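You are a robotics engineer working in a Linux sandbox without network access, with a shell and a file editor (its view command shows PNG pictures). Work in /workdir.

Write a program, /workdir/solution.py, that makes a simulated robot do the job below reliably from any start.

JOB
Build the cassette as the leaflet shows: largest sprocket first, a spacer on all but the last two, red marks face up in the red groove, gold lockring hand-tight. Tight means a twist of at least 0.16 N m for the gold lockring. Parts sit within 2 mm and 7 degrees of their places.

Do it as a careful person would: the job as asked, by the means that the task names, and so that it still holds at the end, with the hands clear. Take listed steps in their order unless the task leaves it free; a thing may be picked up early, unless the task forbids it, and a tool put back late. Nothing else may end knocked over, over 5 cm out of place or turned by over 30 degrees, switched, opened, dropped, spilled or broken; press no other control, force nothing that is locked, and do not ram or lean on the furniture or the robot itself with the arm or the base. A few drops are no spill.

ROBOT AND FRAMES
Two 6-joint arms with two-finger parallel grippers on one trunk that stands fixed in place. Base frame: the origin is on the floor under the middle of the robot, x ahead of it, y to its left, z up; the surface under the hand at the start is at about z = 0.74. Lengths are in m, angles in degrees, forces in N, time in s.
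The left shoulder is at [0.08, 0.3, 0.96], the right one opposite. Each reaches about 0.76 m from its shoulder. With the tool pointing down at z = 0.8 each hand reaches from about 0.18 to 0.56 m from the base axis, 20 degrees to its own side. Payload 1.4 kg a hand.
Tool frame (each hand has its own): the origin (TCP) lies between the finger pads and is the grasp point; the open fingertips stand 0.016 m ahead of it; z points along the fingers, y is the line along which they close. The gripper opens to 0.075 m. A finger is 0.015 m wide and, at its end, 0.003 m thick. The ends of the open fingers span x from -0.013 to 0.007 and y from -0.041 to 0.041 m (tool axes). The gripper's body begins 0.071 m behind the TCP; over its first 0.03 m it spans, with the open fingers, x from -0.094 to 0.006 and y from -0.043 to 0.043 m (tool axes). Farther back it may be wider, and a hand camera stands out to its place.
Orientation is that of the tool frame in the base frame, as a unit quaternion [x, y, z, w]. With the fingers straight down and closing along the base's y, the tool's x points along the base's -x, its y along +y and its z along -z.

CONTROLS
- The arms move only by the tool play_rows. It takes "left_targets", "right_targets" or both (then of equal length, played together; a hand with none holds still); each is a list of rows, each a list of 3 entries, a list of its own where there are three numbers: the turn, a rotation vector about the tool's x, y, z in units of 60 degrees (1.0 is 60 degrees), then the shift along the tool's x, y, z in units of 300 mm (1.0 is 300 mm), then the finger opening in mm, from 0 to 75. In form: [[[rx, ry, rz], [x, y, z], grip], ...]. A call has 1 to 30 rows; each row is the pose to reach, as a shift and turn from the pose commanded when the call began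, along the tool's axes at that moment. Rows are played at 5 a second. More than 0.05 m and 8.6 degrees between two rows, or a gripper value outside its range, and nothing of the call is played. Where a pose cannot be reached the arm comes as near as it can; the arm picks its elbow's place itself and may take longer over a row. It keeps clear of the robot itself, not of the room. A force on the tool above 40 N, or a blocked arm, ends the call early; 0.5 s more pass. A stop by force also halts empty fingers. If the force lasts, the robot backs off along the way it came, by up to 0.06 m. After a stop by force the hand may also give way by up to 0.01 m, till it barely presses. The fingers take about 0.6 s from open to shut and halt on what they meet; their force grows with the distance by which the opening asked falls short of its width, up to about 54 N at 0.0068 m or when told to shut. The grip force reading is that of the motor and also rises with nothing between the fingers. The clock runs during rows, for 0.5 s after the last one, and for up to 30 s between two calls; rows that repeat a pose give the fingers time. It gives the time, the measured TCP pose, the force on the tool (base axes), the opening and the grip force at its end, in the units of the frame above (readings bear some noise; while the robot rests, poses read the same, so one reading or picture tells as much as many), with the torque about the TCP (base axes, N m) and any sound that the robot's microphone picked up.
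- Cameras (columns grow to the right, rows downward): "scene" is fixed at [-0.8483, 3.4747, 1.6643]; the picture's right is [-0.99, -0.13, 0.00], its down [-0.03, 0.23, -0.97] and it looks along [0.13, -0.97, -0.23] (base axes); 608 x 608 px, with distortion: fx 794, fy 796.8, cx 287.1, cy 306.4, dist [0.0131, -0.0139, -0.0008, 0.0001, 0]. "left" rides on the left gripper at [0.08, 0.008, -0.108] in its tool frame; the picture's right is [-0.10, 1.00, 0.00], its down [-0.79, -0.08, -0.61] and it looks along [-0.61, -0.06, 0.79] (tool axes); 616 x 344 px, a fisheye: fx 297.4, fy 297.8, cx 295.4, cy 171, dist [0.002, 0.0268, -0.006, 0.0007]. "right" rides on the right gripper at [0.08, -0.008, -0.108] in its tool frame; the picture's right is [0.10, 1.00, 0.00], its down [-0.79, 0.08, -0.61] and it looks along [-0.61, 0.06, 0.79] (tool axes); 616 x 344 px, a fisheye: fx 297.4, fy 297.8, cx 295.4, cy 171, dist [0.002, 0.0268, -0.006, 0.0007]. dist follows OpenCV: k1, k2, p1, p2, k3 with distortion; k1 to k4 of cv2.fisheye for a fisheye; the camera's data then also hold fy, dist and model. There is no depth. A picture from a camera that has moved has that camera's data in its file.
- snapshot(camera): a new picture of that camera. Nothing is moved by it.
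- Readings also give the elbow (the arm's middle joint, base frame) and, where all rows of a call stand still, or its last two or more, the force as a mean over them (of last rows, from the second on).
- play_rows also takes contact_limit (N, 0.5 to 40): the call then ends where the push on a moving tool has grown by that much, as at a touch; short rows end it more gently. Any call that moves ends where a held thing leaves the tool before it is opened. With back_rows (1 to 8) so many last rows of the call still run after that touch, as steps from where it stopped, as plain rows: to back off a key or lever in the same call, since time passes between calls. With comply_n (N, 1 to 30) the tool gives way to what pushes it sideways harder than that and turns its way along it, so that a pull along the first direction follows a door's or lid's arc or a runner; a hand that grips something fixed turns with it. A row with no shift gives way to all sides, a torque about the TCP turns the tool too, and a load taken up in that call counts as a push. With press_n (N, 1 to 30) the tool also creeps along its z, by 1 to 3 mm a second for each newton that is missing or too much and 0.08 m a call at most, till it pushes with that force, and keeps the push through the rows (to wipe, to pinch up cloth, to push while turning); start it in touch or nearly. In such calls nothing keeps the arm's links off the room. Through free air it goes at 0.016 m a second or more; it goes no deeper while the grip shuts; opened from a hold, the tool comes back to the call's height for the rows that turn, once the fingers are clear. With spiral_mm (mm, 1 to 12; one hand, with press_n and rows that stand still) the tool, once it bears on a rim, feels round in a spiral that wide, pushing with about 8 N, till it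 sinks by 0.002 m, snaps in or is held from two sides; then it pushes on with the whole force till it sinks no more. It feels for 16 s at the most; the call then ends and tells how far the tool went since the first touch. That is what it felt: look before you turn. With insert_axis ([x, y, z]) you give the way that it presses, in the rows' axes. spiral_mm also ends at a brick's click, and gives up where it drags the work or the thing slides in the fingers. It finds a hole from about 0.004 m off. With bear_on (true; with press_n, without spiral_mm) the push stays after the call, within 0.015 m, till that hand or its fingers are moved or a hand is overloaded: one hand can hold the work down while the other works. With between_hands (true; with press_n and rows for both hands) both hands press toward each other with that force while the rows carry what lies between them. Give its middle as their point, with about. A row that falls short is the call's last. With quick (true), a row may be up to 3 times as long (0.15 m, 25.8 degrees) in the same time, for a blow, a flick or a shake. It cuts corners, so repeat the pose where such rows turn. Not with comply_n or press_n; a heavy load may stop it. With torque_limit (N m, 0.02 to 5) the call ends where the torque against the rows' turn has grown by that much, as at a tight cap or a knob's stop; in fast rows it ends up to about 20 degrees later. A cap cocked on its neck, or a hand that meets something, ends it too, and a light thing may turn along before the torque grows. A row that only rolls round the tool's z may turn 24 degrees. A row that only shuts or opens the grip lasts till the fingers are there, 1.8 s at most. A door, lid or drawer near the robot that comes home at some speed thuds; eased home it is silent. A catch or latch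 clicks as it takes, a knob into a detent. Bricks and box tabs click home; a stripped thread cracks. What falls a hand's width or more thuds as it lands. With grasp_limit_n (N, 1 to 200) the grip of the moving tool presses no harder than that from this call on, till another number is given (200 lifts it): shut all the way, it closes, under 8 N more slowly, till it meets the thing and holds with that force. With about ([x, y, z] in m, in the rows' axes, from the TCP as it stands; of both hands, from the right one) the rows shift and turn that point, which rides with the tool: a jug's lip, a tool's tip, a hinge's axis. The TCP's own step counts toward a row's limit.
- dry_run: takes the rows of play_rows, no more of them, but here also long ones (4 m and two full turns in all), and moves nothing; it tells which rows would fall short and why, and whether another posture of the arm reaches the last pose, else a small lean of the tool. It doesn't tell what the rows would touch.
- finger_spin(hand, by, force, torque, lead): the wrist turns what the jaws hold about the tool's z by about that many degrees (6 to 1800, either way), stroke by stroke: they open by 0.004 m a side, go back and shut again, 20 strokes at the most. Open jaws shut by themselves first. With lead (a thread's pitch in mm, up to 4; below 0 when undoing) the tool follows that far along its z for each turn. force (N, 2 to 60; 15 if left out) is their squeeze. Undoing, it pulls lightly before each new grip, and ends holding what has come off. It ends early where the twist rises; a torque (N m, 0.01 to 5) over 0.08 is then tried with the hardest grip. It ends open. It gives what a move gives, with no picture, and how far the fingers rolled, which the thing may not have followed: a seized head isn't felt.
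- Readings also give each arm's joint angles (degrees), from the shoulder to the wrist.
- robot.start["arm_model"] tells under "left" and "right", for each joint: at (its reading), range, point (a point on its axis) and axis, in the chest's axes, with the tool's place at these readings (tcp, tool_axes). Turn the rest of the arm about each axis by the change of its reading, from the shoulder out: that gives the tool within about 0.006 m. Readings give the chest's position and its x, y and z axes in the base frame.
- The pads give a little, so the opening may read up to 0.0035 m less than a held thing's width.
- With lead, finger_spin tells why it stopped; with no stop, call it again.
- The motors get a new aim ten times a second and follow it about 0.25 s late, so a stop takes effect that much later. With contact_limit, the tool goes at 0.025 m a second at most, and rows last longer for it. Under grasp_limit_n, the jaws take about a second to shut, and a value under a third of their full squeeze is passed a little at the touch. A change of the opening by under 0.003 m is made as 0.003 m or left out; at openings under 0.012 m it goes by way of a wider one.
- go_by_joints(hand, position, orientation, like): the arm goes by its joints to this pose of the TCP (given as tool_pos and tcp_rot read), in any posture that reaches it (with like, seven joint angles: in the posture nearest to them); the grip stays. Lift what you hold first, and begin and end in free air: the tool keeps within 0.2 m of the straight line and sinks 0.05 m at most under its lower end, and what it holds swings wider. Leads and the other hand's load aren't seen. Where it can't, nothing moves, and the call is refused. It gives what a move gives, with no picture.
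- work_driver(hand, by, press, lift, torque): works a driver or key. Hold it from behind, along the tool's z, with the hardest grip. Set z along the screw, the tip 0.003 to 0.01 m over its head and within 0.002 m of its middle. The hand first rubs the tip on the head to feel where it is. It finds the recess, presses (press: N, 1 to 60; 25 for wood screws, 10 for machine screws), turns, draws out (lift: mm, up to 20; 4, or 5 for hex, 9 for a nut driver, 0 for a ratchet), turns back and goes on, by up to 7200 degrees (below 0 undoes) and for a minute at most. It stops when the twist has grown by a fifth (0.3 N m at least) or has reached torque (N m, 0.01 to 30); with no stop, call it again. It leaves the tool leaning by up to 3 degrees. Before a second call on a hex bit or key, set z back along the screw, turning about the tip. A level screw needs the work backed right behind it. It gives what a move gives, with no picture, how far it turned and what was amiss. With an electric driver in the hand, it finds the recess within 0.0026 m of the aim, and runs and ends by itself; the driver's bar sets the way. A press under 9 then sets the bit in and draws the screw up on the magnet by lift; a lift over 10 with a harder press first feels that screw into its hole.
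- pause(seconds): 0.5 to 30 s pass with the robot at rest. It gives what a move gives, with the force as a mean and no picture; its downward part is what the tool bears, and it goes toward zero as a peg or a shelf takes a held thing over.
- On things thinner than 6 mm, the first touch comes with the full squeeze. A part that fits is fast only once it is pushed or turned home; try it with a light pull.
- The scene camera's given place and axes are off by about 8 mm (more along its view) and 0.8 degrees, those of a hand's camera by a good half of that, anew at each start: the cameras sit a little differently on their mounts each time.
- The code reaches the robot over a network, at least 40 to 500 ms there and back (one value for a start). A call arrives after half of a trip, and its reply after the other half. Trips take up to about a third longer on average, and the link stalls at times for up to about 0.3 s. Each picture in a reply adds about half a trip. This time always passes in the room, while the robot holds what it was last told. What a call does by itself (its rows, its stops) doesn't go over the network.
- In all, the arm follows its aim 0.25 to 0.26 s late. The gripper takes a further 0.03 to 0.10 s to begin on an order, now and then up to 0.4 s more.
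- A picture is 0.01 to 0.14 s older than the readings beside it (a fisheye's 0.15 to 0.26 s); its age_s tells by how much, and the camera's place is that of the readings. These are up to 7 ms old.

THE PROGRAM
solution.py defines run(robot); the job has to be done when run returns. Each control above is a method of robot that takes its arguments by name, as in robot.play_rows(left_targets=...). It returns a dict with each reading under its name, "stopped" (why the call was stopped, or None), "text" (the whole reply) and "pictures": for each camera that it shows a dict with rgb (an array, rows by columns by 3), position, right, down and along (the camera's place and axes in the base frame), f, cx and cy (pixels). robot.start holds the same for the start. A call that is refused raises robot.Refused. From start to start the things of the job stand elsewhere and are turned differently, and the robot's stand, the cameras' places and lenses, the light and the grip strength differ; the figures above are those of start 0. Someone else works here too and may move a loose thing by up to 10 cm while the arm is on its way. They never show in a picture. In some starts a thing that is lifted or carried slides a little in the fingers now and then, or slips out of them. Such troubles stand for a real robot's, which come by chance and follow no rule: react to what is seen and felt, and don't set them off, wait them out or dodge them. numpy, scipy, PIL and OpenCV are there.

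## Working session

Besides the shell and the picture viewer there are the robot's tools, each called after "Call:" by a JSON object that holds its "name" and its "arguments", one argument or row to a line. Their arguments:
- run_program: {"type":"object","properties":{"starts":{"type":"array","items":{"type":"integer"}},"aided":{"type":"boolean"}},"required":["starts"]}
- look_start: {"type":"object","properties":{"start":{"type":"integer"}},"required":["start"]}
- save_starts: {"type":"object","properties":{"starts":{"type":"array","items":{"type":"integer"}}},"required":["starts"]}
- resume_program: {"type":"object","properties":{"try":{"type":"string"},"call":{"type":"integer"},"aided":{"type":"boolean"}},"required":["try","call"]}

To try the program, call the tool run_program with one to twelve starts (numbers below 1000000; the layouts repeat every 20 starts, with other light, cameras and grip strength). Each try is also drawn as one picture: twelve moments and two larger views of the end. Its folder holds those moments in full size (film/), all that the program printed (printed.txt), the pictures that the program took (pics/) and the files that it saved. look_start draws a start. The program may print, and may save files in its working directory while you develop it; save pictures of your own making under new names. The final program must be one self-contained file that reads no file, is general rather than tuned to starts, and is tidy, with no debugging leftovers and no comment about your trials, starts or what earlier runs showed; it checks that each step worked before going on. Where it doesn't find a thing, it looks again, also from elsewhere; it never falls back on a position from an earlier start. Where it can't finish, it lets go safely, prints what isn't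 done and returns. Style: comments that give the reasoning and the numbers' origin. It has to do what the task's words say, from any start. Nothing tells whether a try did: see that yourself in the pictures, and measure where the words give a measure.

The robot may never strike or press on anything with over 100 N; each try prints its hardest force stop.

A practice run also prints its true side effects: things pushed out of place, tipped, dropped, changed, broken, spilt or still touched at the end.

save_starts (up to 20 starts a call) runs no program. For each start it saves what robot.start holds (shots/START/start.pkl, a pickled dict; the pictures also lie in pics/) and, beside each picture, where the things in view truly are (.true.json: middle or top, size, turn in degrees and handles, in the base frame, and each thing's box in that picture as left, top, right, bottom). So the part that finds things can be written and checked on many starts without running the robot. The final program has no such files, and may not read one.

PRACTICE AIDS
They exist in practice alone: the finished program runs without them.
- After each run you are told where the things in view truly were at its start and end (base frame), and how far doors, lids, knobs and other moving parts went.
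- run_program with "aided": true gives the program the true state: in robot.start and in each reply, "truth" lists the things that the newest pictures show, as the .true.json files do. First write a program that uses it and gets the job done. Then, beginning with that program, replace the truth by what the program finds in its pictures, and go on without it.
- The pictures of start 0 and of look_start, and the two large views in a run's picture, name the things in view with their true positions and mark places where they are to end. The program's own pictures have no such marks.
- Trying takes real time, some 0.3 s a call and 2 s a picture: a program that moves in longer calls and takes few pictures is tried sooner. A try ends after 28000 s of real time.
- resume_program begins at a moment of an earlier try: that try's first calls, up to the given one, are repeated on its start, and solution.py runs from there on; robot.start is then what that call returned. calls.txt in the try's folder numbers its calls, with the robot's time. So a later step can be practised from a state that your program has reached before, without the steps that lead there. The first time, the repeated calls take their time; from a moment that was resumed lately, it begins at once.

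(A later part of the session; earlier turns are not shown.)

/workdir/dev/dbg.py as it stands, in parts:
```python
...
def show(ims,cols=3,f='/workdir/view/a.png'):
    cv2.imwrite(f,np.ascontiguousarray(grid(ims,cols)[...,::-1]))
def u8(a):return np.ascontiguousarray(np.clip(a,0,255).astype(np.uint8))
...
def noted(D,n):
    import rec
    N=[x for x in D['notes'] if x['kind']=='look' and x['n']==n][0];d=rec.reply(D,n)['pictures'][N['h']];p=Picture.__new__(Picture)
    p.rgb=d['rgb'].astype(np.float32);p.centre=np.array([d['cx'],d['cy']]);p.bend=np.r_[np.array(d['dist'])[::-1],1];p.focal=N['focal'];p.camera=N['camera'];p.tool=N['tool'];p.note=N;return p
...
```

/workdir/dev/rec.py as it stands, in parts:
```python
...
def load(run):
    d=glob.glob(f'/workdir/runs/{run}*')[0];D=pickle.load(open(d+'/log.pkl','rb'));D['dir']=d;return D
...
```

```bash
cd /workdir; cat src/g_survey.py src/h_job.py
```

```text
# ---------------------------------------------------------------------------
# The survey: where things are, and how the arms' readings err
# ---------------------------------------------------------------------------

def clusters(sightings, radius, least):
    """Groups of sightings (picture, pixel, place) that agree on a place, largest first."""
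    groups, left = [], list(sightings)
    while left:
        places = np.array([place for _, _, place in left])
        near = norm(places[:, None] - places, axis=2) < radius
        middle = np.median(places[near[near.sum(1).argmax()]], axis=0)
        gaps = norm(places - middle, axis=1)
        # One sighting to a picture: the nearest.
        group = {left[i][0]: left[i][1] for i in np.argsort(-gaps) if gaps[i] < radius}
        if len(group) < least:
            break
        groups.append(Landmark(middle, group))
        left = [entry for entry, gap in zip(left, gaps) if gap >= radius]
    return groups


class Landmark:
    def __init__(self, place, pixels, blur=0.5):
        self.place, self.pixels, self.blur = np.array(place, float), pixels, blur


def on_plane(pictures, find, height):
    return [(picture, pixel, picture.on_level(pixel, height)) for picture in pictures for pixel in find(picture)]


def adjust(arms, pictures, landmarks, rises=()):
    """Bundle adjustment of the arms' errors and the landmarks' places.

    `rises` lists (landmark, landmark, height of the second above the first)."""
    # For each arm: the joints' offsets (the tool is given as off by 2 to 6 degrees),
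    # their slack, the camera's tilt on its mount, and its focal length. For each
    # picture: what friction leaves of the slack, joint by joint.
    arm_spread = np.r_[2, [5] * 3, 3, 3, [0.02] * 3, [0.3] * 3, [0.5] * 3, 0.004]
    spread = np.r_[arm_spread, arm_spread, np.tile(SLACK, len(pictures)), [40] * 3 * len(landmarks)]
    values = np.zeros(len(spread))
    first_landmark = 32 + 6 * len(pictures)
    starts = np.array([landmark.place for landmark in landmarks])
    for tolerance in (40, 20, 10, 5, 3, 2, 2, 2):
        system, slope = np.diag(spread ** -2.0), values / spread ** 2
        places = starts + values[first_landmark:].reshape(-1, 3)
        for number, arm in enumerate(arms.values()):
            own = values[16 * number:16 * number + 16]
            arm.offset, arm.play, arm.focal = own[:6].copy(), own[6:12].copy(), 1 + own[15]
            arm.mount = pose((0, 0, TIP_Z), own[12:15]) @ pose((0, 0, -TIP_Z)) @ arm.finger_mount
        for number, picture in enumerate(pictures):
            arm, slack = picture.arm, 32 + 6 * number + np.arange(6)
            picture.correct(values[slack])
            seen = [k for k, landmark in enumerate(landmarks) if picture in landmark.pixels]
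            pivots, axes, tool = arm.hinges(picture.joints + arm.errors(picture.joints))
            pivots, axes = np.vstack([pivots, [placed(tool, (0, 0, TIP_Z))] * 3]), np.vstack([axes, tool[:3, :3].T])
            sides = arm.weight_side(picture.joints)
            for k in seen:
                pixel = picture.project(places[k])
                by_place = (picture.project(places[k] + 0.1 * np.eye(3)) - pixel).T / 0.1
                by_turn = -by_place @ np.radians(np.cross(axes, places[k] - pivots)).T
                rows = np.c_[by_turn[:, :6], by_turn[:, :6] * sides, by_turn[:, 6:], pixel - picture.centre,
                             by_turn[:, :6], by_place] / landmarks[k].blur
                miss = (pixel - landmarks[k].pixels[picture]) / landmarks[k].blur
                weight = 1 / (1 + (norm(miss) / tolerance) ** 2)
                used = np.r_[16 * list(arms).index(arm.side) + np.arange(16), slack, first_landmark + 3 * k + np.arange(3)]
                system[np.ix_(used, used)] += weight * rows.T @ rows
                slope[used] += weight * rows.T @ miss
        for lower, upper, rise in rises:
            pair = np.array([landmarks.index(lower), landmarks.index(upper)])
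            used, row = first_landmark + 3 * pair + 2, np.array([-1, 1]) / 0.3
            system[np.ix_(used, used)] += np.outer(row, row)
            slope[used] += row * (row @ places[pair, 2] - rise / 0.3)
        values -= np.linalg.solve(system, slope)
    for landmark, place in zip(landmarks, places):
        landmark.place = place
    return values[32:first_landmark].reshape(-1, 6)


def crossing_rays(pictures, spots, allowed):
    """Landmarks at which the rays to the spots of at least three pictures meet."""
    owners = [picture for picture in pictures for _ in spots[picture]]
    pixels = [pixel for picture in pictures for pixel in spots[picture]]
    if len(pixels) < 3:
        return []
    eyes = np.array([picture.camera[:3, 3] for picture in owners])
    rays = np.array([picture.rays(pixel) for picture, pixel in zip(owners, pixels)])
    a, b = np.triu_indices(len(rays), 1)
    across = np.cross(rays[a], rays[b])
    size = np.maximum((across ** 2).sum(1), 1e-9)
    depth = (np.cross(eyes[b] - eyes[a], rays[b]) * across).sum(1) / size
    places = eyes[a] + depth[:, None] * rays[a]
    good = (size > 0.03) & (depth > 50) & (abs(((eyes[b] - eyes[a]) * across).sum(1)) < 1.5 * np.sqrt(size))
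    places = places[good & allowed(places)]
    gaps = norm(np.cross(places[:, None] - eyes, rays), axis=2)
    found = []
    while len(places):
        best = np.clip(1 - (gaps / 2.0) ** 2, 0, 1).sum(1).argmax()
        agree = np.flatnonzero(gaps[best] < 2.0)
        if len({owners[i] for i in agree}) < 3:
            break
        found.append(Landmark(places[best], {owners[i]: pixels[i] for i in agree}))
        gaps[:, agree] = 99
        gaps[norm(places - places[best], axis=1) < 15] = 99
    return found


class Kit:
    """What the pictures show of the work. `hub` has its origin on the axis at the
    top of the freehub body, z up, and x pointing away from the red groove."""

    def __init__(self, arms, pictures):
        red = {picture: picture.red_spots() for picture in pictures}

        def triangles(picture):
            return [pixel for pixel, around in red[picture] if around[2] > 1.3 * around[0] + 5]

        def gold(height, tolerance):
            return on_plane(pictures, lambda picture: picture.round_patches(
                picture.goldness(), (0.4, 0.5, 0.6), height, LOCKRING_RADIUS + 0.5, tolerance, 0.08), height)

        def white(height, radius, tolerance):
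            return on_plane(pictures, lambda picture: picture.round_patches(
                picture.rgb.min(2), range(60, 230, 20), height, radius, tolerance), height)

        def largest(name, sightings, radius):
            groups = clusters(sightings, radius, 2)
            if not groups:
                raise Trouble(f"the {name} wasn't seen")
            return groups[0]

        # The gold ring and the stand's red triangle are one of a kind, so they can be
        # told from picture to picture while the cameras are still centimetres off.
        guess = TABLE_Z + 28
        ring = largest("lockring", gold(guess, 0.35), 70)
        triangle = largest("hub stand", on_plane(pictures, triangles, guess), 70)
        ring.blur = 1.5                           # its outline takes in its side
        adjust(arms, pictures, [ring, triangle], [(triangle, ring, 0)])
        for _ in range(2):
            peg_z = triangle.place[2] - TRIANGLE_ABOVE_PEGS
            pegs = clusters(white(peg_z, PEG_RADIUS, 0.17), 18, 3)
            for peg in pegs:
                peg.blur = 0.3
            rises = [(peg, triangle, TRIANGLE_ABOVE_PEGS) for peg in pegs]
            adjust(arms, pictures, [ring, triangle] + pegs, rises)
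            peg_z = triangle.place[2] - TRIANGLE_ABOVE_PEGS
            caps = [entry for entry in white(peg_z + HUB_ABOVE_PEGS, CAP_RADIUS, 0.25)
                    if 25 < norm((entry[2] - triangle.place)[:2]) < 55]
            cap = largest("hub", caps, 10)
            rises.append((triangle, cap, HUB_ABOVE_PEGS - TRIANGLE_ABOVE_PEGS))
            self.slack = adjust(arms, pictures, [ring, triangle, cap] + pegs, rises)
        self.hub = frame(cap.place, UP, cap.place - triangle.place)
        self.lockring = ring.place

        def on_board(places):
            """Between board and hub's top, and neither at the hub nor on the leaflet behind it."""
            local = placed(inverse(self.hub), places)
            return ((places[:, 2] > peg_z - 5) & (local[:, 2] < -30) & (local[:, 0] < 100)
                    & (norm(local[:, :2], axis=1) > 70) & (norm(local[:, :2], axis=1) < 400))

        marks = crossing_rays(pictures, {picture: [pixel for pixel, _ in red[picture]] for picture in pictures}, on_board)
        self.marks, self.pegs, self.triangle, self.cap, self.ring = marks, pegs, triangle, cap, ring


def find_mount(arm, opened, shut):
    """Where the camera truly sits on the hand, from the dark fingers against a light background.

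    The shut fingers give the direction to their tips, the open ones the distance."""
    views = [(opened, finger_outline(OPEN)), (shut, finger_outline(0))]
    opened.camera = shut.camera = arm.given_mount
    tips = pose((0, 0, TIP_Z))
    aligned, _ = slid(*views[1], np.eye(4), 35)
    sight = unit(placed(aligned, RIDGE[0]) - arm.given_mount[:3, 3])
    starts = [moved(aligned, sight * depth) for depth in np.arange(-30, 31.0)]
    start = max(starts, key=lambda where: Edges(*views[0], where, 2.5).trust.sum())
    views = [(picture, outline - np.r_[tips[:3, 3], np.zeros(7)]) for picture, outline in views]
    where, support = fit(views, tips, (6, 4, 6, 0.4, 0.4, 0.4), start @ tips, (8, 6, 4, 3, 2, 1.5))
    if support > 0.7:
        arm.mount = arm.finger_mount = tips @ inverse(where) @ arm.given_mount
    return support


# ---------------------------------------------------------------------------
# The job
# ---------------------------------------------------------------------------

RACKED = (32, 28, 24, 21, 18, 16, 14)
SMALLEST = 12
SPROCKET_THICKNESS, SPACER_THICKNESS, SMALLEST_THICKNESS = 1.8, 3.0, 5.0
BODY_LENGTH = 35.0
MARK_RADIUS = 20.7
SPACER_RADIUS = 21.5
VIEWS = [((320, 170, 910), 20, 70, 0), ((330, 150, 900), 30, 70, 30), ((370, 160, 910), 20, 60, 30),
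         ((380, 180, 940), 10, 40, 60), ((370, 120, 910), -30, 70, -30), ((320, 120, 930), -70, 50, -60),
         ((600, -30, 1010), -40, 50, -120), ((590, -40, 980), -30, 50, 90), ((430, 20, 970), 40, 30, -150)]
DIP = 45
WATCHING = np.array([15, 52, 48, 40, 65, 108.0])


class Part:
    """A part's frame has its origin in the middle of its top face, z up, and x away from its red mark."""

    def __init__(self, name, radius, thickness, outline, keyed):
        self.name, self.radius, self.thickness, self.outline, self.keyed = name, radius, thickness, outline, keyed
        self.grip = None        # the tool's pose in the part's frame
        self.room = 0           # how far above its seat the fingers have to let it go

    def spheres(self):
        middles = placed(inverse(self.grip), 0.7 * self.radius * level(np.arange(0, 360, 30)))
        return np.c_[middles, np.full(len(middles), 0.3 * self.radius + 1)]


def sprocket(teeth):
    thickness = SMALLEST_THICKNESS if teeth == SMALLEST else SPROCKET_THICKNESS
    outline = np.vstack([bore_outline(), teeth_outline(teeth)])
    return Part(f"{teeth}-tooth sprocket", pitch_radius(teeth) + 2.5, thickness, outline, True)


def spacer():
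    return Part("spacer", SPACER_RADIUS, SPACER_THICKNESS, circle(SPACER_RADIUS, 0, 60, -1), False)


def rim_grip(heading, dip, depth, height=5):
    """The tool's pose in a part's frame for a grip across its rim, `depth` below its top face.

    The hand dips, so a corner of each pad is lowest; the rim is held `height` above it."""
    tool = hand_pose((0, 0, 0), heading, dip, 0)
    slope = np.tan(np.radians(dip))
    contact = placed(tool, (6.5, 0, TIP_Z)) + height * (UP + level(heading) * min((slope - 1 / slope) / 2, 7 / height))
    return moved(tool, -contact - depth * UP)


class Job:
    def __init__(self, robot):
        self.arms = {side: Arm(robot, side) for side in ("left", "right")}
        self.room = Room(self.arms)
        self.top = -BODY_LENGTH          # of the stack, from the top of the freehub body
        self.yaw_known = False

    def other(self, arm):
        return self.arms["right" if arm.side == "left" else "left"]

    def nearer(self, place):
        return self.arms["left" if place[1] > self.hub[1, 3] else "right"]

    def park(self, arm):
        self.room.travel(arm, reach(arm, hand_pose((380, 380 * arm.outward, 1000), 0, 45, 0)), 25)

    # --- finding things

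    def calibrate(self):
        room = self.room
        room.boxes.update(low=(pose(), (0, -900, 0), (1500, 900, 840)), kit=(pose(), (430, -400, 0), (1500, 400, 920)),
                          leaflet=(pose((615, 0, 745), (0, 29, 0)), (0, -230, -50), (300, 230, 310)))
        for arm in self.arms.values():
            arm.slide(moved(arm.true(), (-40, 0, 90)), speed=30)
            room.travel(arm, reach(arm, hand_pose((400, 380 * arm.outward, 1050), 0, 10, 0)), 30)
            opened = arm.look()
            arm.set_grip(0)
            support = find_mount(arm, opened, arm.look())
            say("mount", support)  #D
        pictures = []
        for arm in self.arms.values():
            side = arm.outward
            for place, heading, dip, roll in VIEWS:
                room.travel(arm, reach(arm, hand_pose(np.multiply(place, (1, side, 1)), heading * side, dip, roll * side)), 30)
                pictures.append(arm.look())
            self.park(arm)
        kit = Kit(self.arms, pictures)
        self.hub = kit.hub
        local = inverse(kit.hub)
        marks = sorted((placed(local, mark.place) for mark in kit.marks), key=lambda place: -place[2])
        self.marks = dict(zip(RACKED, marks))
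        self.discs = [placed(local, peg.place) for peg in kit.pegs]
        self.lockring = placed(local, kit.lockring)
        self.smallest = min(self.discs, key=lambda disc: norm(disc - marks[-1]) if len(marks) > 7 else norm(disc - self.lockring * (1, -1, 1)))
        self.spacers = [disc for disc in self.discs if disc is not self.smallest]
        say("hub", self.hub[:3, 3], azimuth(self.hub[:3, 0]), len(marks), len(self.discs), [arm.offset for arm in self.arms.values()])  #D
        self.furnish()

    def rack_pose(self, mark):
        return frame(mark - MARK_RADIUS * UP, -self.hub[:3, 0], -UP)

    def furnish(self):
        """Tell the room where the work stands."""
        hub, peg_z = self.hub, -HUB_ABOVE_PEGS
        boxes = dict(trunk=self.room.boxes["trunk"], board=(hub, (-900, -900, -900), (900, 900, peg_z - 13)),
                     plate=(hub, (-55, -65, -900), (55, 65, peg_z + 3)), hub=(hub, (-28, -28, -900), (28, 28, 0)),
                     leaflet=(hub @ pose((115, 0, -174), (0, 29, 0)), (0, -180, -50), (200, 180, 310)))
        for number, place in enumerate(self.discs + [self.lockring]):
            boxes["peg", number] = (hub, place - (22, 22, 20), place + (22, 22, 2))
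        if self.top > -BODY_LENGTH:
            for turn in (0, 45):
                boxes["stack", turn] = (hub @ pose(turn=(0, 0, turn)), (-55, -55, -BODY_LENGTH), (55, 55, min(self.top, -25)))
        for teeth, mark in self.marks.items():
            radius = pitch_radius(teeth) + 2.5
            boxes[teeth] = (self.rack_pose(placed(hub, mark)), (-radius, -radius, -5), (radius, radius, 5))
        self.room.boxes = boxes

    def see_hub(self, picture):
        """The hub's pose as this picture shows it, from its cap and the white pegs round it."""
        cap = circle(CAP_RADIUS, 0, 32, 1)
        discs = np.vstack([circle(PEG_RADIUS, 0, 24, 1, middle=disc) for disc in self.discs])
        hub, support = find(picture, discs, self.hub, (4, 4, 1.5, 0.7, 0.7, 1.5), 16, (5, 3, 2, 1.5))
        centre, cap_support = find(picture, cap, hub, (3, 3, 4, 0.01, 0.01, 0.01), 10)
        hub = onto_pixel(picture, hub, (0, 0, 0), picture.project(centre[:3, 3]))
        say("see_hub", difference(hub, self.hub), round(support, 2), round(cap_support, 2), difference(centre, hub)[2].round(1))  #D
        if not self.yaw_known:
            angles = np.arange(0, 360, 1.5)
            shades = picture.sample(picture.project(placed(hub, 25.67 * level(angles) - 40.6 * UP))[None])[0].sum(1)
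            turn = pose(turn=(0, 0, np.degrees(np.angle(shades @ np.exp(16j * np.radians(angles)))) / 16))
            say("yaw", azimuth(turn[:3, 0]))  #D
            self.hub, hub, self.yaw_known = self.hub @ turn, hub @ turn, True
            for place in self.discs + list(self.marks.values()) + [self.lockring]:
                place[:] = placed(inverse(turn), place)
        return hub

    # --- picking

    def pick_racked(self, teeth):
        part, mark = sprocket(teeth), placed(self.hub, self.marks[teeth])
        arm = self.nearer(mark)
        tips = max(part.radius - 18, 20)
        part.grip = frame((-tips - TIP_Z, 0, -part.thickness / 2), (1, 0, 0), np.array([0, arm.outward, 0.0]))
        part.room = 0 if self.top == -BODY_LENGTH else 3.5

        forward = -self.hub[:3, 1]

        def grip_pose(mark):
            """The hand leans forward where it can't reach so far upright, nor lift the sprocket out."""
            return moved(leaned(arm, moved(self.rack_pose(mark) @ part.grip, 22 * UP), forward), -22 * UP)

        def above(tool, rise, back):
            return leaned(arm, moved(tool, rise * UP - back * self.hub[:3, 0]), forward)

        arm.grip = 24
        self.room.travel(arm, reach(arm, above(grip_pose(mark), 45, 85), 2), 18)
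        picture = arm.look()
        seen = [picture.on_level(pixel, mark[2]) for pixel, _ in picture.red_spots()]
        found = min(seen, key=lambda place: norm(place - mark), default=None)
        say("mark", None if found is None else found - mark)  #D
        if found is None or norm(found - mark) > 10:
            raise Trouble(f"the {part.name} isn't in its rack")
        tool = grip_pose(found)
        say('tilt', np.degrees(np.arccos(-tool[2, 2])).round())  #D
        arm.slide(above(tool, 45, 0), moved(tool, 18 * UP), speed=15)
        arm.lower_to(tool, 1.5)
        say("at pick", difference(tool, arm.true()))  #D
        arm.set_grip(0, grasp_limit_n=5)
        say("gripped", arm.opening, arm.force, arm.torque, difference(tool, arm.true()))  #D
        arm.slide(moved(tool, 22 * UP), above(tool, 45, 0), speed=4)
        say("lifted", arm.opening, arm.force, arm.torque, difference(tool, arm.true()))  #D
        arm.set_grip(0, grasp_limit_n=200)
        say("squeezed", arm.opening, arm.force, arm.torque)  #D
        arm.look()  #D
        if not 0.7 < arm.opening < 3:
            raise Trouble(f"the {part.name} isn't in the fingers")
        del self.marks[teeth]
        return arm, part

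    def steepest(self, arm, heading):
        """The steepest dip, up to 52 degrees, at which the hand can bring a part down on the hub."""
        for dip in range(DIP, 36, -1):
            if all(reach(arm, self.hub @ pose((0, 0, rise)) @ rim_grip(heading, dip, 0), 3) is not None for rise in (-30, 32)):
                return dip
        raise Trouble("the hub is out of reach")

    def roomiest(self, arm, place, dip, headings):
        """Of these headings, the one that leaves the hand most room at a peg."""
        def room_at(heading):
            joints = reach(arm, moved(rim_grip(heading, dip, 0), place + 14 * UP), 6)
            return -99 if joints is None else min(self.room.clearance(arm, joints), 25) - abs(heading + 20 * arm.outward) / 10
        return max(headings, key=room_at)

    def take_by_rim(self, arm, part, where, outline, offset):
        """Grip a part that lies on a peg. `outline` is looked for, and lies `offset` above the part."""
        arm.grip = min(2 * part.radius + 16, OPEN)
        tool = where @ part.grip
        self.room.travel(arm, reach(arm, moved(tool, 55 * UP)), 15)
        arm.slide(moved(tool, 40 * UP))
        found, support = find(arm.look(), outline, moved(where, offset * UP), (4, 4, 1.5, 0.3, 0.3, 4 if part.keyed else 0.01), 16)
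        say("peg", difference(found, moved(where, offset * UP)), support)  #D
        tool = frame(found[:3, 3] - offset * UP, UP, found[:3, 0]) @ part.grip
        arm.slide(arm.led(moved(tool, 15 * UP)))
        arm.lower_to(tool, 1.0)
        say("at pick", difference(tool, arm.true()))  #D
        arm.look()  #D
        arm.set_grip(0, grasp_limit_n=200)
        say("gripped", arm.opening, arm.force, arm.torque, difference(tool, arm.true()))  #D
        return tool

    def lift_off(self, arm, part):
        arm.slide(moved(arm.true(arm.command), 45 * UP), speed=5)
        say("lifted", arm.opening, arm.force, arm.torque)  #D
        arm.look()  #D
        if not -7 < arm.opening - 2 * part.radius < 2:
            raise Trouble(f"the {part.name} isn't in the fingers")

    def pick_spacer(self, arm):
        part = spacer()
        disc = max(self.spacers, key=lambda disc: (np.sign(disc[1]) * arm.outward, disc[0]))
        place = placed(self.hub, disc) - 0.5 * UP
        heading = -30 * arm.outward
        dip = self.steepest(arm, heading)
        part.grip, part.room = rim_grip(heading, dip, 1.5), 2.5
        turn = self.roomiest(arm, place, dip, range(-60, 61, 10)) - heading
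        say("spacer", disc, dip, turn + heading)  #D
        self.take_by_rim(arm, part, pose(place, (0, 0, turn)), circle(PEG_RADIUS, 0, 48, 1), 0.5)
        self.lift_off(arm, part)
        self.spacers = [other for other in self.spacers if other is not disc]
        return part

    # --- putting on

    def watch(self, arm, part):
        """Bring the other hand's camera over the hub; returns that hand."""
        eye = self.other(arm)
        postures = np.array([reach(arm, leaned(arm, self.hub @ pose((0, 0, rise)) @ part.grip, self.hub[:3, 1]), 2)
                             for rise in (2, 25, self.top + 5)])
        middles, radii = spheres(arm, postures, part.spheres())
        eye.grip = 0
        posture, cost = watching_posture(self.room, eye, self.hub[:3, 3], spheres(arm, postures[0]),
                                         (np.vstack(middles), np.tile(radii, 3)), WATCHING)
        sight = (eye.true(posture) @ eye.mount)[:3, 3] - self.hub[:3, 3]  #D
        say("watch", posture, round(cost), round(np.degrees(np.arccos(unit(sight)[2]))), round(norm(sight)))  #D
        self.room.travel(eye, posture, 18)
        return eye

    def see_held(self, eye, arm, part, hub):
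        """Shift and turn that would centre the held part on the hub's axis."""
        guess = hub @ inverse(self.hub) @ arm.true() @ inverse(part.grip)
        picture = eye.look()
        outline = part.outline[~hidden(picture, placed(guess, part.outline[:, :3]), guess @ part.grip, arm.opening)]
        found, support = find(picture, outline, guess, (3, 3, 1, 1.5, 1.5, 4 if part.keyed else 0.01), 16)
        miss = difference(np.eye(4), inverse(hub) @ found)
        note(picture, outline, found)  #D
        say("held", miss, round(support, 2), "kin", difference(found, guess))  #D
        return miss, support

    def put_on(self, arm, part):
        self.room.load[arm.side] = part.spheres()
        self.furnish()
        eye = self.watch(arm, part)
        hub = self.see_hub(eye.look())
        in_hand = inverse(part.grip)

        def height():
            return (arm.true() @ in_hand)[2, 3] - self.hub[2, 3] - part.thickness

        def centred(miss, rise):
            """The tool's pose with the part level and on the axis, its underside so high above the hub."""
            now = moved(arm.true() @ in_hand, self.hub[:3, :3] @ miss[:3], miss[5] * UP * part.keyed)
            return frame(np.r_[now[:2, 3], self.hub[2, 3] + part.thickness + rise], UP, now[:3, 0]) @ part.grip

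        self.room.travel(arm, reach(arm, self.hub @ pose((0, 0, 25)) @ part.grip, 2), 12, 25)
        arm.slide(arm.led(self.hub @ pose((0, 0, 5 + part.thickness)) @ part.grip), speed=5)
        sag = (arm.true(arm.command) - arm.true())[2, 3]
        say("hover", height(), sag)  #D
        lowest = self.top + part.room
        miss, support = self.see_held(eye, arm, part, hub)
        arm.slide(centred(miss, sag + 3), centred(miss, sag - 12), speed=2)
        for attempt in range(14):
            say("height", round(height(), 1), arm.force)  #D
            if height() < -4:
                break
            miss, support = self.see_held(eye, arm, part, hub)
            middle = centred(miss, sag - 12)
            axis = (middle @ in_hand)[:3, 3]
            size, way = (2, 2.8, 2.4, 3.3)[attempt % 4], (-1) ** attempt
            arm.slide(*[moved(middle, size * level(way * angle), part.keyed * np.cos(np.radians(2 * angle)) * UP, axis)
                        for angle in range(45, 361, 45)], middle, rest=0)
        else:
            raise Trouble(f"the {part.name} doesn't go onto the splines")
        # Near the shoulder the wrist can't hold the hand level all the way down; the part drops the rest.
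        down = next(tool for tool in (centred(np.zeros(6), rise) for rise in np.arange(lowest - 2, 9, 2))
                    if reach(arm, tool, 2) is not None)
        arm.slide(down, speed=3)
        say("down", round(height(), 1), "aim", lowest, arm.force, arm.torque)  #D
        arm.look()  #D
        back = -level(azimuth(down[:3, 2]))
        dip = np.cross(back, UP)
        if arm.opening < 10:
            arm.set_grip(9)
            away = [leaned(arm, moved(down, 26 * back, 6 * dip, placed(down, (0, 0, TIP_Z))), dip)]
            away.append(leaned(arm, moved(away[0], 35 * back + 20 * UP, 10 * dip), dip))
        else:
            arm.set_grip(min(arm.opening + 12, OPEN))
            away = [moved(down, 15 * back + 12 * UP), moved(down, 70 * back + (20 - lowest) * UP)]
        self.room.load[arm.side] = None
        arm.slide(away[0], speed=4)
        arm.slide(away[1], speed=10)
        arm.look()  #D
        self.top += part.thickness
        picture = eye.look()
        seat = hub @ pose((0, 0, self.top))
        found, support = find(picture, part.outline, seat, (1, 1, 8, 3, 3, 3 if part.keyed else 0.01), 6)
        note(picture, part.outline, found)  #D
        say("SEATED", part.name, difference(inverse(seat) @ found, np.eye(4)), round(support, 2), truth(part.name))  #D
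        self.furnish()

    def add_racked(self, teeth):
        arm, part = self.pick_racked(teeth)
        self.put_on(arm, part)
        return arm

    def add_spacer(self, arm):
        self.put_on(arm, self.pick_spacer(arm))
```

```bash
cd /workdir; cat dev/hook.py dev/rec.py dev/dbg.py dev/see.py dev/fake.py dev/fake2.py; ls runs/015_start21 runs/015_start21/film
```

```text
import sys;sys.path.insert(0,'/workdir/dev')
import rec,sol
from sol import *
def hook(r):
    sol.DEV['r']=r;plain=sol.Arm.look
    def look(a):
        p=plain(a);p.n=r.n;r.note('look',h=a.side,tag=sys._getframe(1).f_code.co_name,q=a.joints.copy(),cmd=a.command.copy(),opening=a.opening,camera=p.camera.copy(),tool=p.tool.copy(),focal=p.focal);return p
    sol.Arm.look=look
"""Dev harness: records every call (pictures are in the try's pics folder)."""
import sys,pickle,os,threading,time,traceback,glob,json
import numpy as np,cv2
cv2.setNumThreads(0)
np.set_printoptions(suppress=True,linewidth=220,precision=2)
def watchdog(sec,rec=None):
    def bark():
        print('WATCHDOG',flush=True)
        if rec:rec.save()
        os._exit(3)
    t=threading.Timer(sec,bark);t.daemon=True;t.start();return t
def strip(r):
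    r=dict(r);r['pictures']={c:{k:v for k,v in p.items() if k!='rgb'} for c,p in r.get('pictures',{}).items()};return r
class Rec:
    def __init__(s,robot,base=0):
        s.robot=robot;s.start=robot.start;s.Refused=robot.Refused;s.log=[('start',{},strip(robot.start))];s.base=base;s.notes=[];s.out=open('log.txt','w');s.t0=time.time()
    def __getattr__(s,name):
        if name.startswith('__'):raise AttributeError(name)
        f=getattr(s.robot,name)
        def g(**kw):
            r=f(**kw);s.log.append((name,kw,strip(r)));s.last=r
            if 'truth' in r and name=='snapshot':s.truth={t['name']+('' if t['name']!='cassette spacer' else str(i)):t for i,t in enumerate(r['truth'])}
            if r.get('stopped'):s.say('STOPPED',r['stopped'],r['text'][:300])
            return r
        return g
    @property
    def n(s):return s.base+len(s.log)-1
    def say(s,*a):print(f'[{s.n}]',*a,file=s.out,flush=True)
    def note(s,kind,**kw):s.notes.append(dict(kind=kind,n=s.n,**kw))
    def save(s):pickle.dump(dict(log=s.log,notes=s.notes,base=s.base),open('log.pkl','wb'))
def main(robot,fn,limit=900,base=0):
    rec=Rec(robot,base);w=watchdog(limit,rec)
    try:fn(rec)
    except Exception:
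        rec.say(traceback.format_exc());print(traceback.format_exc()[-600:])
    finally:
        w.cancel();rec.save();print('calls',rec.n,'real',round(time.time()-rec.t0),'cpu',round(time.process_time()))
def load(run):
    d=glob.glob(f'/workdir/runs/{run}*')[0];D=pickle.load(open(d+'/log.pkl','rb'));D['dir']=d;return D
def reply(D,n):
    i=n-D['base'];r=dict(D['log'][i][2]);r['pictures']={c:dict(p) for c,p in r['pictures'].items()}
    if 'files' not in D:
        fs=sorted(glob.glob(D['dir']+'/pics/*.png'),key=lambda f:int(os.path.basename(f).split('_')[0]));sn=[k for k,e in enumerate(D['log']) if e[0]=='snapshot']
        D['files']=dict(zip(sn,fs[len(fs)-len(sn):]))
    for c,p in r['pictures'].items():
        p['rgb']=cv2.imread(D['files'][i] if i else f"{D['dir']}/pics/000_{c}.png")[...,::-1].copy()
    return r
def freeze(r,obj,tag):
    """pickle obj (without the robot / picture pixels) into the notes"""
    import io
    class Pk(pickle.Pickler):
        def persistent_id(s,o):
            if o is r:return 'robot'
            if isinstance(o,np.ndarray) and o.size>100000:return 'big'
    b=io.BytesIO();Pk(b).dump(obj);r.note('state',tag=tag,data=b.getvalue());r.say('STATE',tag)
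def thaw(r,run,tag):
    import io
    D=load(run);n=[n for n in D['notes'] if n['kind']=='state' and n['tag']==tag][-1]
    class Up(pickle.Unpickler):
        def persistent_load(s,p):return r if p=='robot' else None
    if hasattr(r,'base'):r.base=n['n']
    return Up(io.BytesIO(n['data'])).load()
import sys,pickle,numpy as np,cv2
sys.path.insert(0,'/workdir/dev')
import sol
from sol import *
np.set_printoptions(suppress=True,linewidth=220,precision=2)
class Still:
    def __init__(s,start):s.start=start
def grid(ims,cols):
    h=max(i.shape[0] for i in ims);w=max(i.shape[1] for i in ims)
    M=np.zeros(((len(ims)+cols-1)//cols*h,cols*w,3),np.uint8)
    for k,i in enumerate(ims):M[k//cols*h:k//cols*h+i.shape[0],k%cols*w:k%cols*w+i.shape[1]]=i
    return M
def show(ims,cols=3,f='/workdir/view/a.png'):
    cv2.imwrite(f,np.ascontiguousarray(grid(ims,cols)[...,::-1]))
def u8(a):return np.ascontiguousarray(np.clip(a,0,255).astype(np.uint8))
def ring(im,uv,col,r=6):cv2.circle(im,tuple(int(round(v)) for v in uv),r,col,1)
def load8(s):
    D=pickle.load(open(f'/workdir/runs/008_start{s}/log.pkl','rb'));R=Still(D['start']);A={h:Arm(R,h) for h in('left','right')};P=[]
    for e in D['log']:
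        A[e['h']].read(e['read']);p=Picture(A[e['h']],e['pic']);p.tag=e['tag'];p.cmd=e['q'][A[e['h']].real];P.append(p)
    return A,P
LAY=dict(A=(601,20),B=(501,20),C=(551,-30),D=(501,-30))
def lay(s):
    s%=20
    return 'A' if s in(0,4) else 'B' if s in(1,5,8) else 'C' if s in(2,6,9,11) else 'D'
RACK={32:(35,245,822),24:(-35,245,806),18:(-100,244,795),14:(-160,243,787),28:(15,-245,814),21:(-65,-245,800),16:(-140,-247,791)}
def over(p,outl,where,scale=3,col=(0,255,0),im=None):
    if im is None:im=cv2.resize(u8(255*(p.rgb/255)**.7),None,fx=scale,fy=scale,interpolation=cv2.INTER_CUBIC)
    for q in p.project(placed(where,outl[:,:3])):
        x,y=np.round((q+.5)*scale-.5).astype(int)
        if 0<=x<im.shape[1]-1 and 0<=y<im.shape[0]-1:im[y:y+2,x:x+2]=col
    return im
def crop(p,im,point,half,scale=3):
    u=np.round(p.project(np.array(point,float))*scale).astype(int);h=half*scale
    im=cv2.copyMakeBorder(im,h,h,h,h,cv2.BORDER_CONSTANT);u=np.clip(u,0,[616*scale,344*scale])
    return im[u[1]:u[1]+2*h,u[0]:u[0]+2*h]
def noted(D,n):
    import rec
    N=[x for x in D['notes'] if x['kind']=='look' and x['n']==n][0];d=rec.reply(D,n)['pictures'][N['h']];p=Picture.__new__(Picture)
    p.rgb=d['rgb'].astype(np.float32);p.centre=np.array([d['cx'],d['cy']]);p.bend=np.r_[np.array(d['dist'])[::-1],1];p.focal=N['focal'];p.camera=N['camera'];p.tool=N['tool'];p.note=N;return p
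def rect(p,where,half,sc,g=.8):
    t=np.arange(-half,half,1/sc);X,Y=np.meshgrid(t,-t);return u8(255*(np.clip(p.sample(p.project(placed(where,np.stack([X,Y,0*X],-1)))),0,255)/255)**g)
"""see.py run tag[,tag] [cols] [first:last] : contact sheet of noted pictures"""
import sys;sys.path.insert(0,'/workdir/dev')
from dbg import *;import rec
D=rec.load(sys.argv[1]);tags=sys.argv[2].split(',');ims=[]
N=[n for n in D['notes'] if n['kind']=='look' and (n['tag'] in tags or tags==['all'])]
if len(sys.argv)>4:N=eval('N['+sys.argv[4]+']')
for n in N:
    im=rec.reply(D,n['n'])['pictures'][n['h']]['rgb'];cv2.putText(im,f"{n['n']} {n['h']} {n['tag']}",(5,15),0,.5,(255,255,0),1);ims.append(im)
show(ims,int(sys.argv[3]) if len(sys.argv)>3 else 3)
"""Kinematic stand-in robot for offline checks of loops and row limits."""
import sys,pickle,json,os,numpy as np
sys.path[:0]=['/workdir','/workdir/dev']
from sol import *
class Fake:
    class Refused(Exception):pass
    def __init__(s,n=13):
        s.start=pickle.load(open(f'/workdir/shots/{n}/start.pkl','rb'));s.A={h:Arm(s,h) for h in('left','right')};s.cmd={h:a.tool(a.joints) for h,a in s.A.items()};s.g=dict(left=75,right=75)
    def rep(s):
        r=dict(s.start);r['pictures']={}
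        for h,a in s.A.items():
            q=np.zeros(7);q[a.real]=a.joints;r[h+'_joint angles']=q.round(1).tolist();r[h+'_tool_pos']=(a.tool(a.joints)[:3,3]/1000).round(4).tolist();r[h+'_opening']=s.g[h]/1000
        return r
    def put(s,h,T):
        q=s.A[h].solve(T,margin=-3);assert q is not None,'unreachable';s.A[h].joints=q;s.cmd[h]=T
    def play_rows(s,**k):
        for h in s.A:
            rows=k.get(h+'_targets');T0=s.cmd[h]
            if rows:
                assert len(rows)<=30
                for r,t,g in rows:
                    T=T0@pose(np.array(t)*300,np.array(r)*60);d=difference(T,s.cmd[h]);assert norm(d[:3])<=50 and norm(d[3:])<=8.6,d;s.put(h,T);s.g[h]=g
        return s.rep()
    def go_by_joints(s,hand,position,orientation,like=None):
        T=pose(np.array(position)*1000,Rotation.from_quat(orientation).as_rotvec(degrees=True));s.put(hand,T);return s.rep()
    def pause(s,**k):return s.rep()
    def snapshot(s,camera):
        a=s.A[camera];p=dict(s.start['pictures'][camera]);C=a.tool(a.joints)@a.given_mount;p.update(position=C[:3,3]/1000,right=C[:3,0],down=C[:3,1],along=C[:3,2]);return dict(pictures={camera:p},stopped=None,text='')
if __name__=='__main__':
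    os.chdir('/tmp');import solution;solution.run(Fake(int(sys.argv[1]) if len(sys.argv)>1 else 13))
"""Fake robot with stubbed vision for offline checks: fake2.py LAYOUT"""
import sys,os;sys.path[:0]=['/workdir','/workdir/dev']
from fake import *;import sol,solution
from dbg import LAY,RACK
L=sys.argv[1] if len(sys.argv)>1 else 'C';H=np.r_[LAY[L],0.];MK=[H+(x,y,z+20.7) for x,y,z in RACK.values()]
class K:
    def __init__(s,A,P):
        s.hub=pose(H+(0,0,919));s.marks=[Landmark(m,{}) for m in MK+[H+(-126.5,42,767.5)]];s.lockring=H+(-145,-42,768)
        s.pegs=[Landmark(H+(x,y,765.5),{}) for x,y in[(x,y) for x in(-155,-80,-5) for y in(122,-122)]+[(-145,42)]]
sol.Kit=K;sol.find_mount=lambda *a:1;sol.find=lambda p,o,g,*a,**k:(g,1.)
sol.Picture.red_spots=lambda p:[(p.project(m),np.zeros(3)) for m in MK]
F=Fake(13);F.held=1.4;rep=F.rep
def rep2():
    r=rep()
    for h in F.g:r[h+'_opening']=max(F.g[h],F.held)/1000
    return r
F.rep=rep2;tb=sol.Job.take_by_rim;pr=sol.Job.pick_racked;sh=sol.Job.see_hub
def tb2(s,arm,part,*a,**k):F.held=2*part.radius-1;return tb(s,arm,part,*a,**k)
def pr2(s,*a):F.held=1.4;return pr(s,*a)
sol.Job.take_by_rim=tb2;sol.Job.pick_racked=pr2;sol.Job.see_hub=lambda s,p:s.hub
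os.chdir('/tmp');solution.run(F)
runs/015_start21:
calls.txt
film
film.png
log.pkl
log.txt
pics
printed.txt
solution.py

runs/015_start21/film:
00_0s.png
01_23s.png
02_46s.png
03_77s.png
04_98s.png
05_121s.png
06_150s.png
07_184s.png
08_220s.png
09_282s.png
10_334s.png
11_391s.png
```

```bash
cd /workdir; cat runs/015_start21/log.txt | cut -c1-220 | head -70; python dev/see.py 015_start21 take_by_rim,lift_off 3
```

```text
[6] mount 1.0
[12] mount 1.0
[54] hub [505.21  40.67 919.99] 1.4571686520127718 8 7 [array([-2.29,  0.04,  0.26,  1.89,  1.8 ,  0.17]), array([ 1.69,  0.94, -1.72, -2.22, -1.25,  0.4 ])]
[54] STATE survey
[56] mark [-2.4  0.5  0. ]
[56] tilt 0.0
[60] at pick [ 0.31 -0.43  0.13 -0.2   0.07  0.06]
[61] gripped 1.6 [-1.3  0.1  1.1] [-0.01 -0.02  0.11] [ 0.23 -0.63  1.6  -0.2  -0.02 -0.07]
[62] lifted 1.6 [-0.3  0.1 -1.5] [-0.01 -0.04  0.04] [ -0.49  -0.17 -42.11  -0.2   -0.11   0.01]
[63] squeezed 1.6 [-1.6  0.3 -1.1] [-0.02 -0.04 -0.01]
[64] watch [ 22.32  44.1   57.42  41.38  77.96 105.88] 4 0 174
[66] see_hub [ 1.04  0.03  0.94 -0.62  0.23 -0.11] 0.79 1.0 -8.0
[66] yaw 1.170138632565648
[70] hover 1.8085403486406448 3.678884447844439
[71] held [-0.99  2.43 -1.34 -1.63  0.21  0.66] 0.96 kin [ 2.16 -0.97 -2.27  1.25 -0.31 -0.37]
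[72] height -11.7 [0.1 0.  0.2]
[73] down -25.5 aim -35.0 [0.8 0.1 0.1] [0.01 0.03 0.04]
[79] SEATED 32-tooth sprocket [-0.17  0.37 -0.95  0.51  0.    0.08] 0.75 [('thirty-two-t', [0.0, 0.0, -34.0], 90.0, 0)]
[79] STATE 32
[79] spacer [  -5.17  122.69 -153.58] 45 -20
[82] peg [ 0.89 -0.8  -0.83  0.06  0.1   0.  ] 0.9166666666666666
[88] at pick [-0.38  0.4  -1.15  0.11  0.19  0.27]
[90] gripped 38.9 [0.  0.7 1.3] [0.05 0.   0.06] [-0.49 -0.5  -0.49 -0.09  0.34  0.28]
[91] lifted 38.9 [  6.2  -3.3 -14.3] [-0.1  -0.08  0.27]
[92] watch [ 19.01  59.4   37.15  61.05  56.72 111.91] 17 13 173
[94] see_hub [-17.4    3.94   1.03  -0.44   0.84   1.01] 0.29 0.97 -5.2
[96] hover 7.705139970475898 -3.3921708738619145
[97] held [-13.02   8.5  -10.76  -0.37   0.05   0.25] 0.45 kin [11.22 -4.39 -0.07  0.51 -0.01 -0.01]
[98] height 1.8 [0.2 0.1 4.5]
[99] held [ 7.01 -1.61 -4.72  1.4   2.1   0.11] 0.26 kin [-2.44 -0.28 -0.01 -0.05 -0.02 -0.  ]
[100] height 0.3 [-1.6  1.9  0.9]
[101] held [-0.55 -0.89 -3.02  1.19  2.58  0.18] 0.29 kin [-7.57  6.37 -0.17  0.24 -0.4   0.02]
[102] height -9.1 [ 0.5 -0.2 -1.4]
[103] down -28.9 aim -30.700000000000003 [ 0.1  0.1 -1.1] [ 0.02  0.01 -0.03]
[109] SEATED spacer [-3.89 -1.76  1.55  0.85 -1.67  0.  ] 0.33 [('cassette spa', [34.0, -17.0, -32.0], -96.0, 0)]
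[109] STATE s32
[111] mark [-8.7   2.09  0.  ]
[111] tilt 0.0
[117] at pick [ 1.34  0.71  2.26  0.14 -0.27 -0.04]
[118] gripped 1.6 [-0.4 -0.7  0.5] [-0.01  0.06  0.37] [ 1.15  0.4   3.04  0.1   0.03 -1.27]
[119] lifted 1.5 [-0.2  0.3 -1.3] [-0.03 -0.01 -0.05] [ -0.64   0.71 -38.57   0.3   -0.73  -0.26]
[120] squeezed 1.5 [ 0.5  1.  -0.5] [0.01 0.   0.03]
[121] watch [17.02 40.61 57.8  43.43 64.66 98.86] 10 1 206
[123] see_hub [-10.56   9.19   1.03   0.18   1.17   0.05] 0.39 0.22 0.1
[127] hover 5.329095763997157 1.9499403289775046
[128] held [ 5.74 -5.85 -6.65  0.79  0.23 -1.23] 0.23 kin [-6.18  5.77 -0.34 -0.48 -0.53  1.14]
[129] height 0.3 [-2.5 -2.9  2.2]
[130] held [ 3.89  1.35 -1.41 -2.78  1.51  1.5 ] 0.26 kin [-8.97  3.45 -0.51  1.11 -0.41 -0.33]
[131] height 0.4 [-2.9 -1.2  2.1]
[132] held [ 3.68  0.97 -1.54 -2.32  0.2   0.1 ] 0.26 kin [-9.21  3.   -0.49  0.67  1.05  0.27]
[133] height 0.6 [-2.3  0.   2.7]
[134] held [ 1.53  0.02 -2.36 -2.19  0.49  2.5 ] 0.21 kin [-7.02  4.84  0.11  0.56  0.8  -1.19]
[135] height 0.1 [-1.6 -0.8  3.9]
[136] held [ 2.47 -1.18 -1.73 -0.04  0.83 -2.12] 0.19 kin [-7.36  4.05 -0.05 -1.24  0.27  0.81]
[137] height 1.1 [-2.6 -1.4  2.7]
[138] held [ 3.82 -4.35 -2.19 -2.77  0.94  0.51] 0.12 kin [-8.7   8.53 -0.52  1.11  0.6   1.06]
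[139] height 0.9 [-2.2  0.   2.3]
[140] held [ 6.72  8.87 -3.05 -1.47  3.48  0.45] 0.26 kin [-12.04  -3.65   0.6    0.02  -2.13   0.37]
[141] height 0.7 [-7.2 -3.4  4.2]
[142] held [ 0.54 -0.35 -2.66 -0.58  1.58  2.57] 0.15 kin [-6.41  6.77  0.29 -1.07 -0.21  0.85]
[143] height 0.8 [-2.   0.8  1.3]
[144] held [ 6.66  9.01 -3.38 -1.9   2.78  0.4 ] 0.25 kin [-11.82  -3.86   1.04   0.03  -1.43   0.51]
[145] height 1.0 [-3.3 -1.7  2.4]
[146] held [ 0.58 -0.85 -2.48 -2.03  1.46  2.04] 0.19 kin [-6.05  6.99 -0.13  0.52 -0.16  1.3 ]
[147] height 0.9 [ 0.3 -0.5  0.7]
[148] held [ 3.51  1.14 -2.11 -2.04  2.03  1.48] 0.25 kin [-8.56  4.01 -0.44  0.49 -0.57 -0.42]
[149] height 0.8 [-2.9 -0.8  2.1]
[150] held [ 3.51  0.34 -2.66 -2.17  0.68  0.4 ] 0.22 kin [-9.06  3.5   0.25  0.33  0.71 -0.24]
[151] height 0.8 [-2.7 -0.3  1.9]
[152] held [ 3.41  0.34 -3.01 -2.24  1.2   0.4 ] 0.2 kin [-9.15  3.92  0.62  0.6   0.21 -0.06]
```

View /workdir/view/a.png

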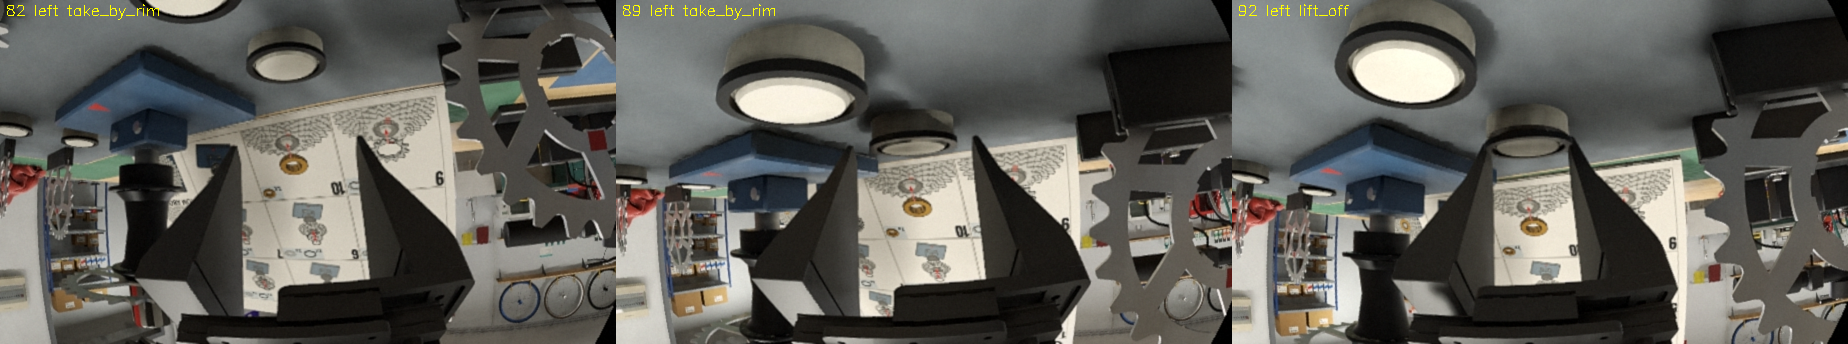

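```bash
cd /workdir; cat > /tmp/z.py <<'E'
import sys;sys.path.insert(0,'/workdir/dev')
from dbg import *;import rec
D=rec.load('015_start21')
ims=[]
for n,box in((82,(220,0,420,170)),(89,(80,0,280,170)),(89,(200,70,400,240)),(92,(200,70,400,240))):
    p=noted(D,n);im=u8(255*(p.rgb/255)**.55)[box[1]:box[3],box[0]:box[2]][::-1,::-1]
    ims.append(cv2.resize(im,None,fx=4,fy=4,interpolation=cv2.INTER_CUBIC))
show(ims,2)
E
python /tmp/z.py
```

```text
(no output)
```

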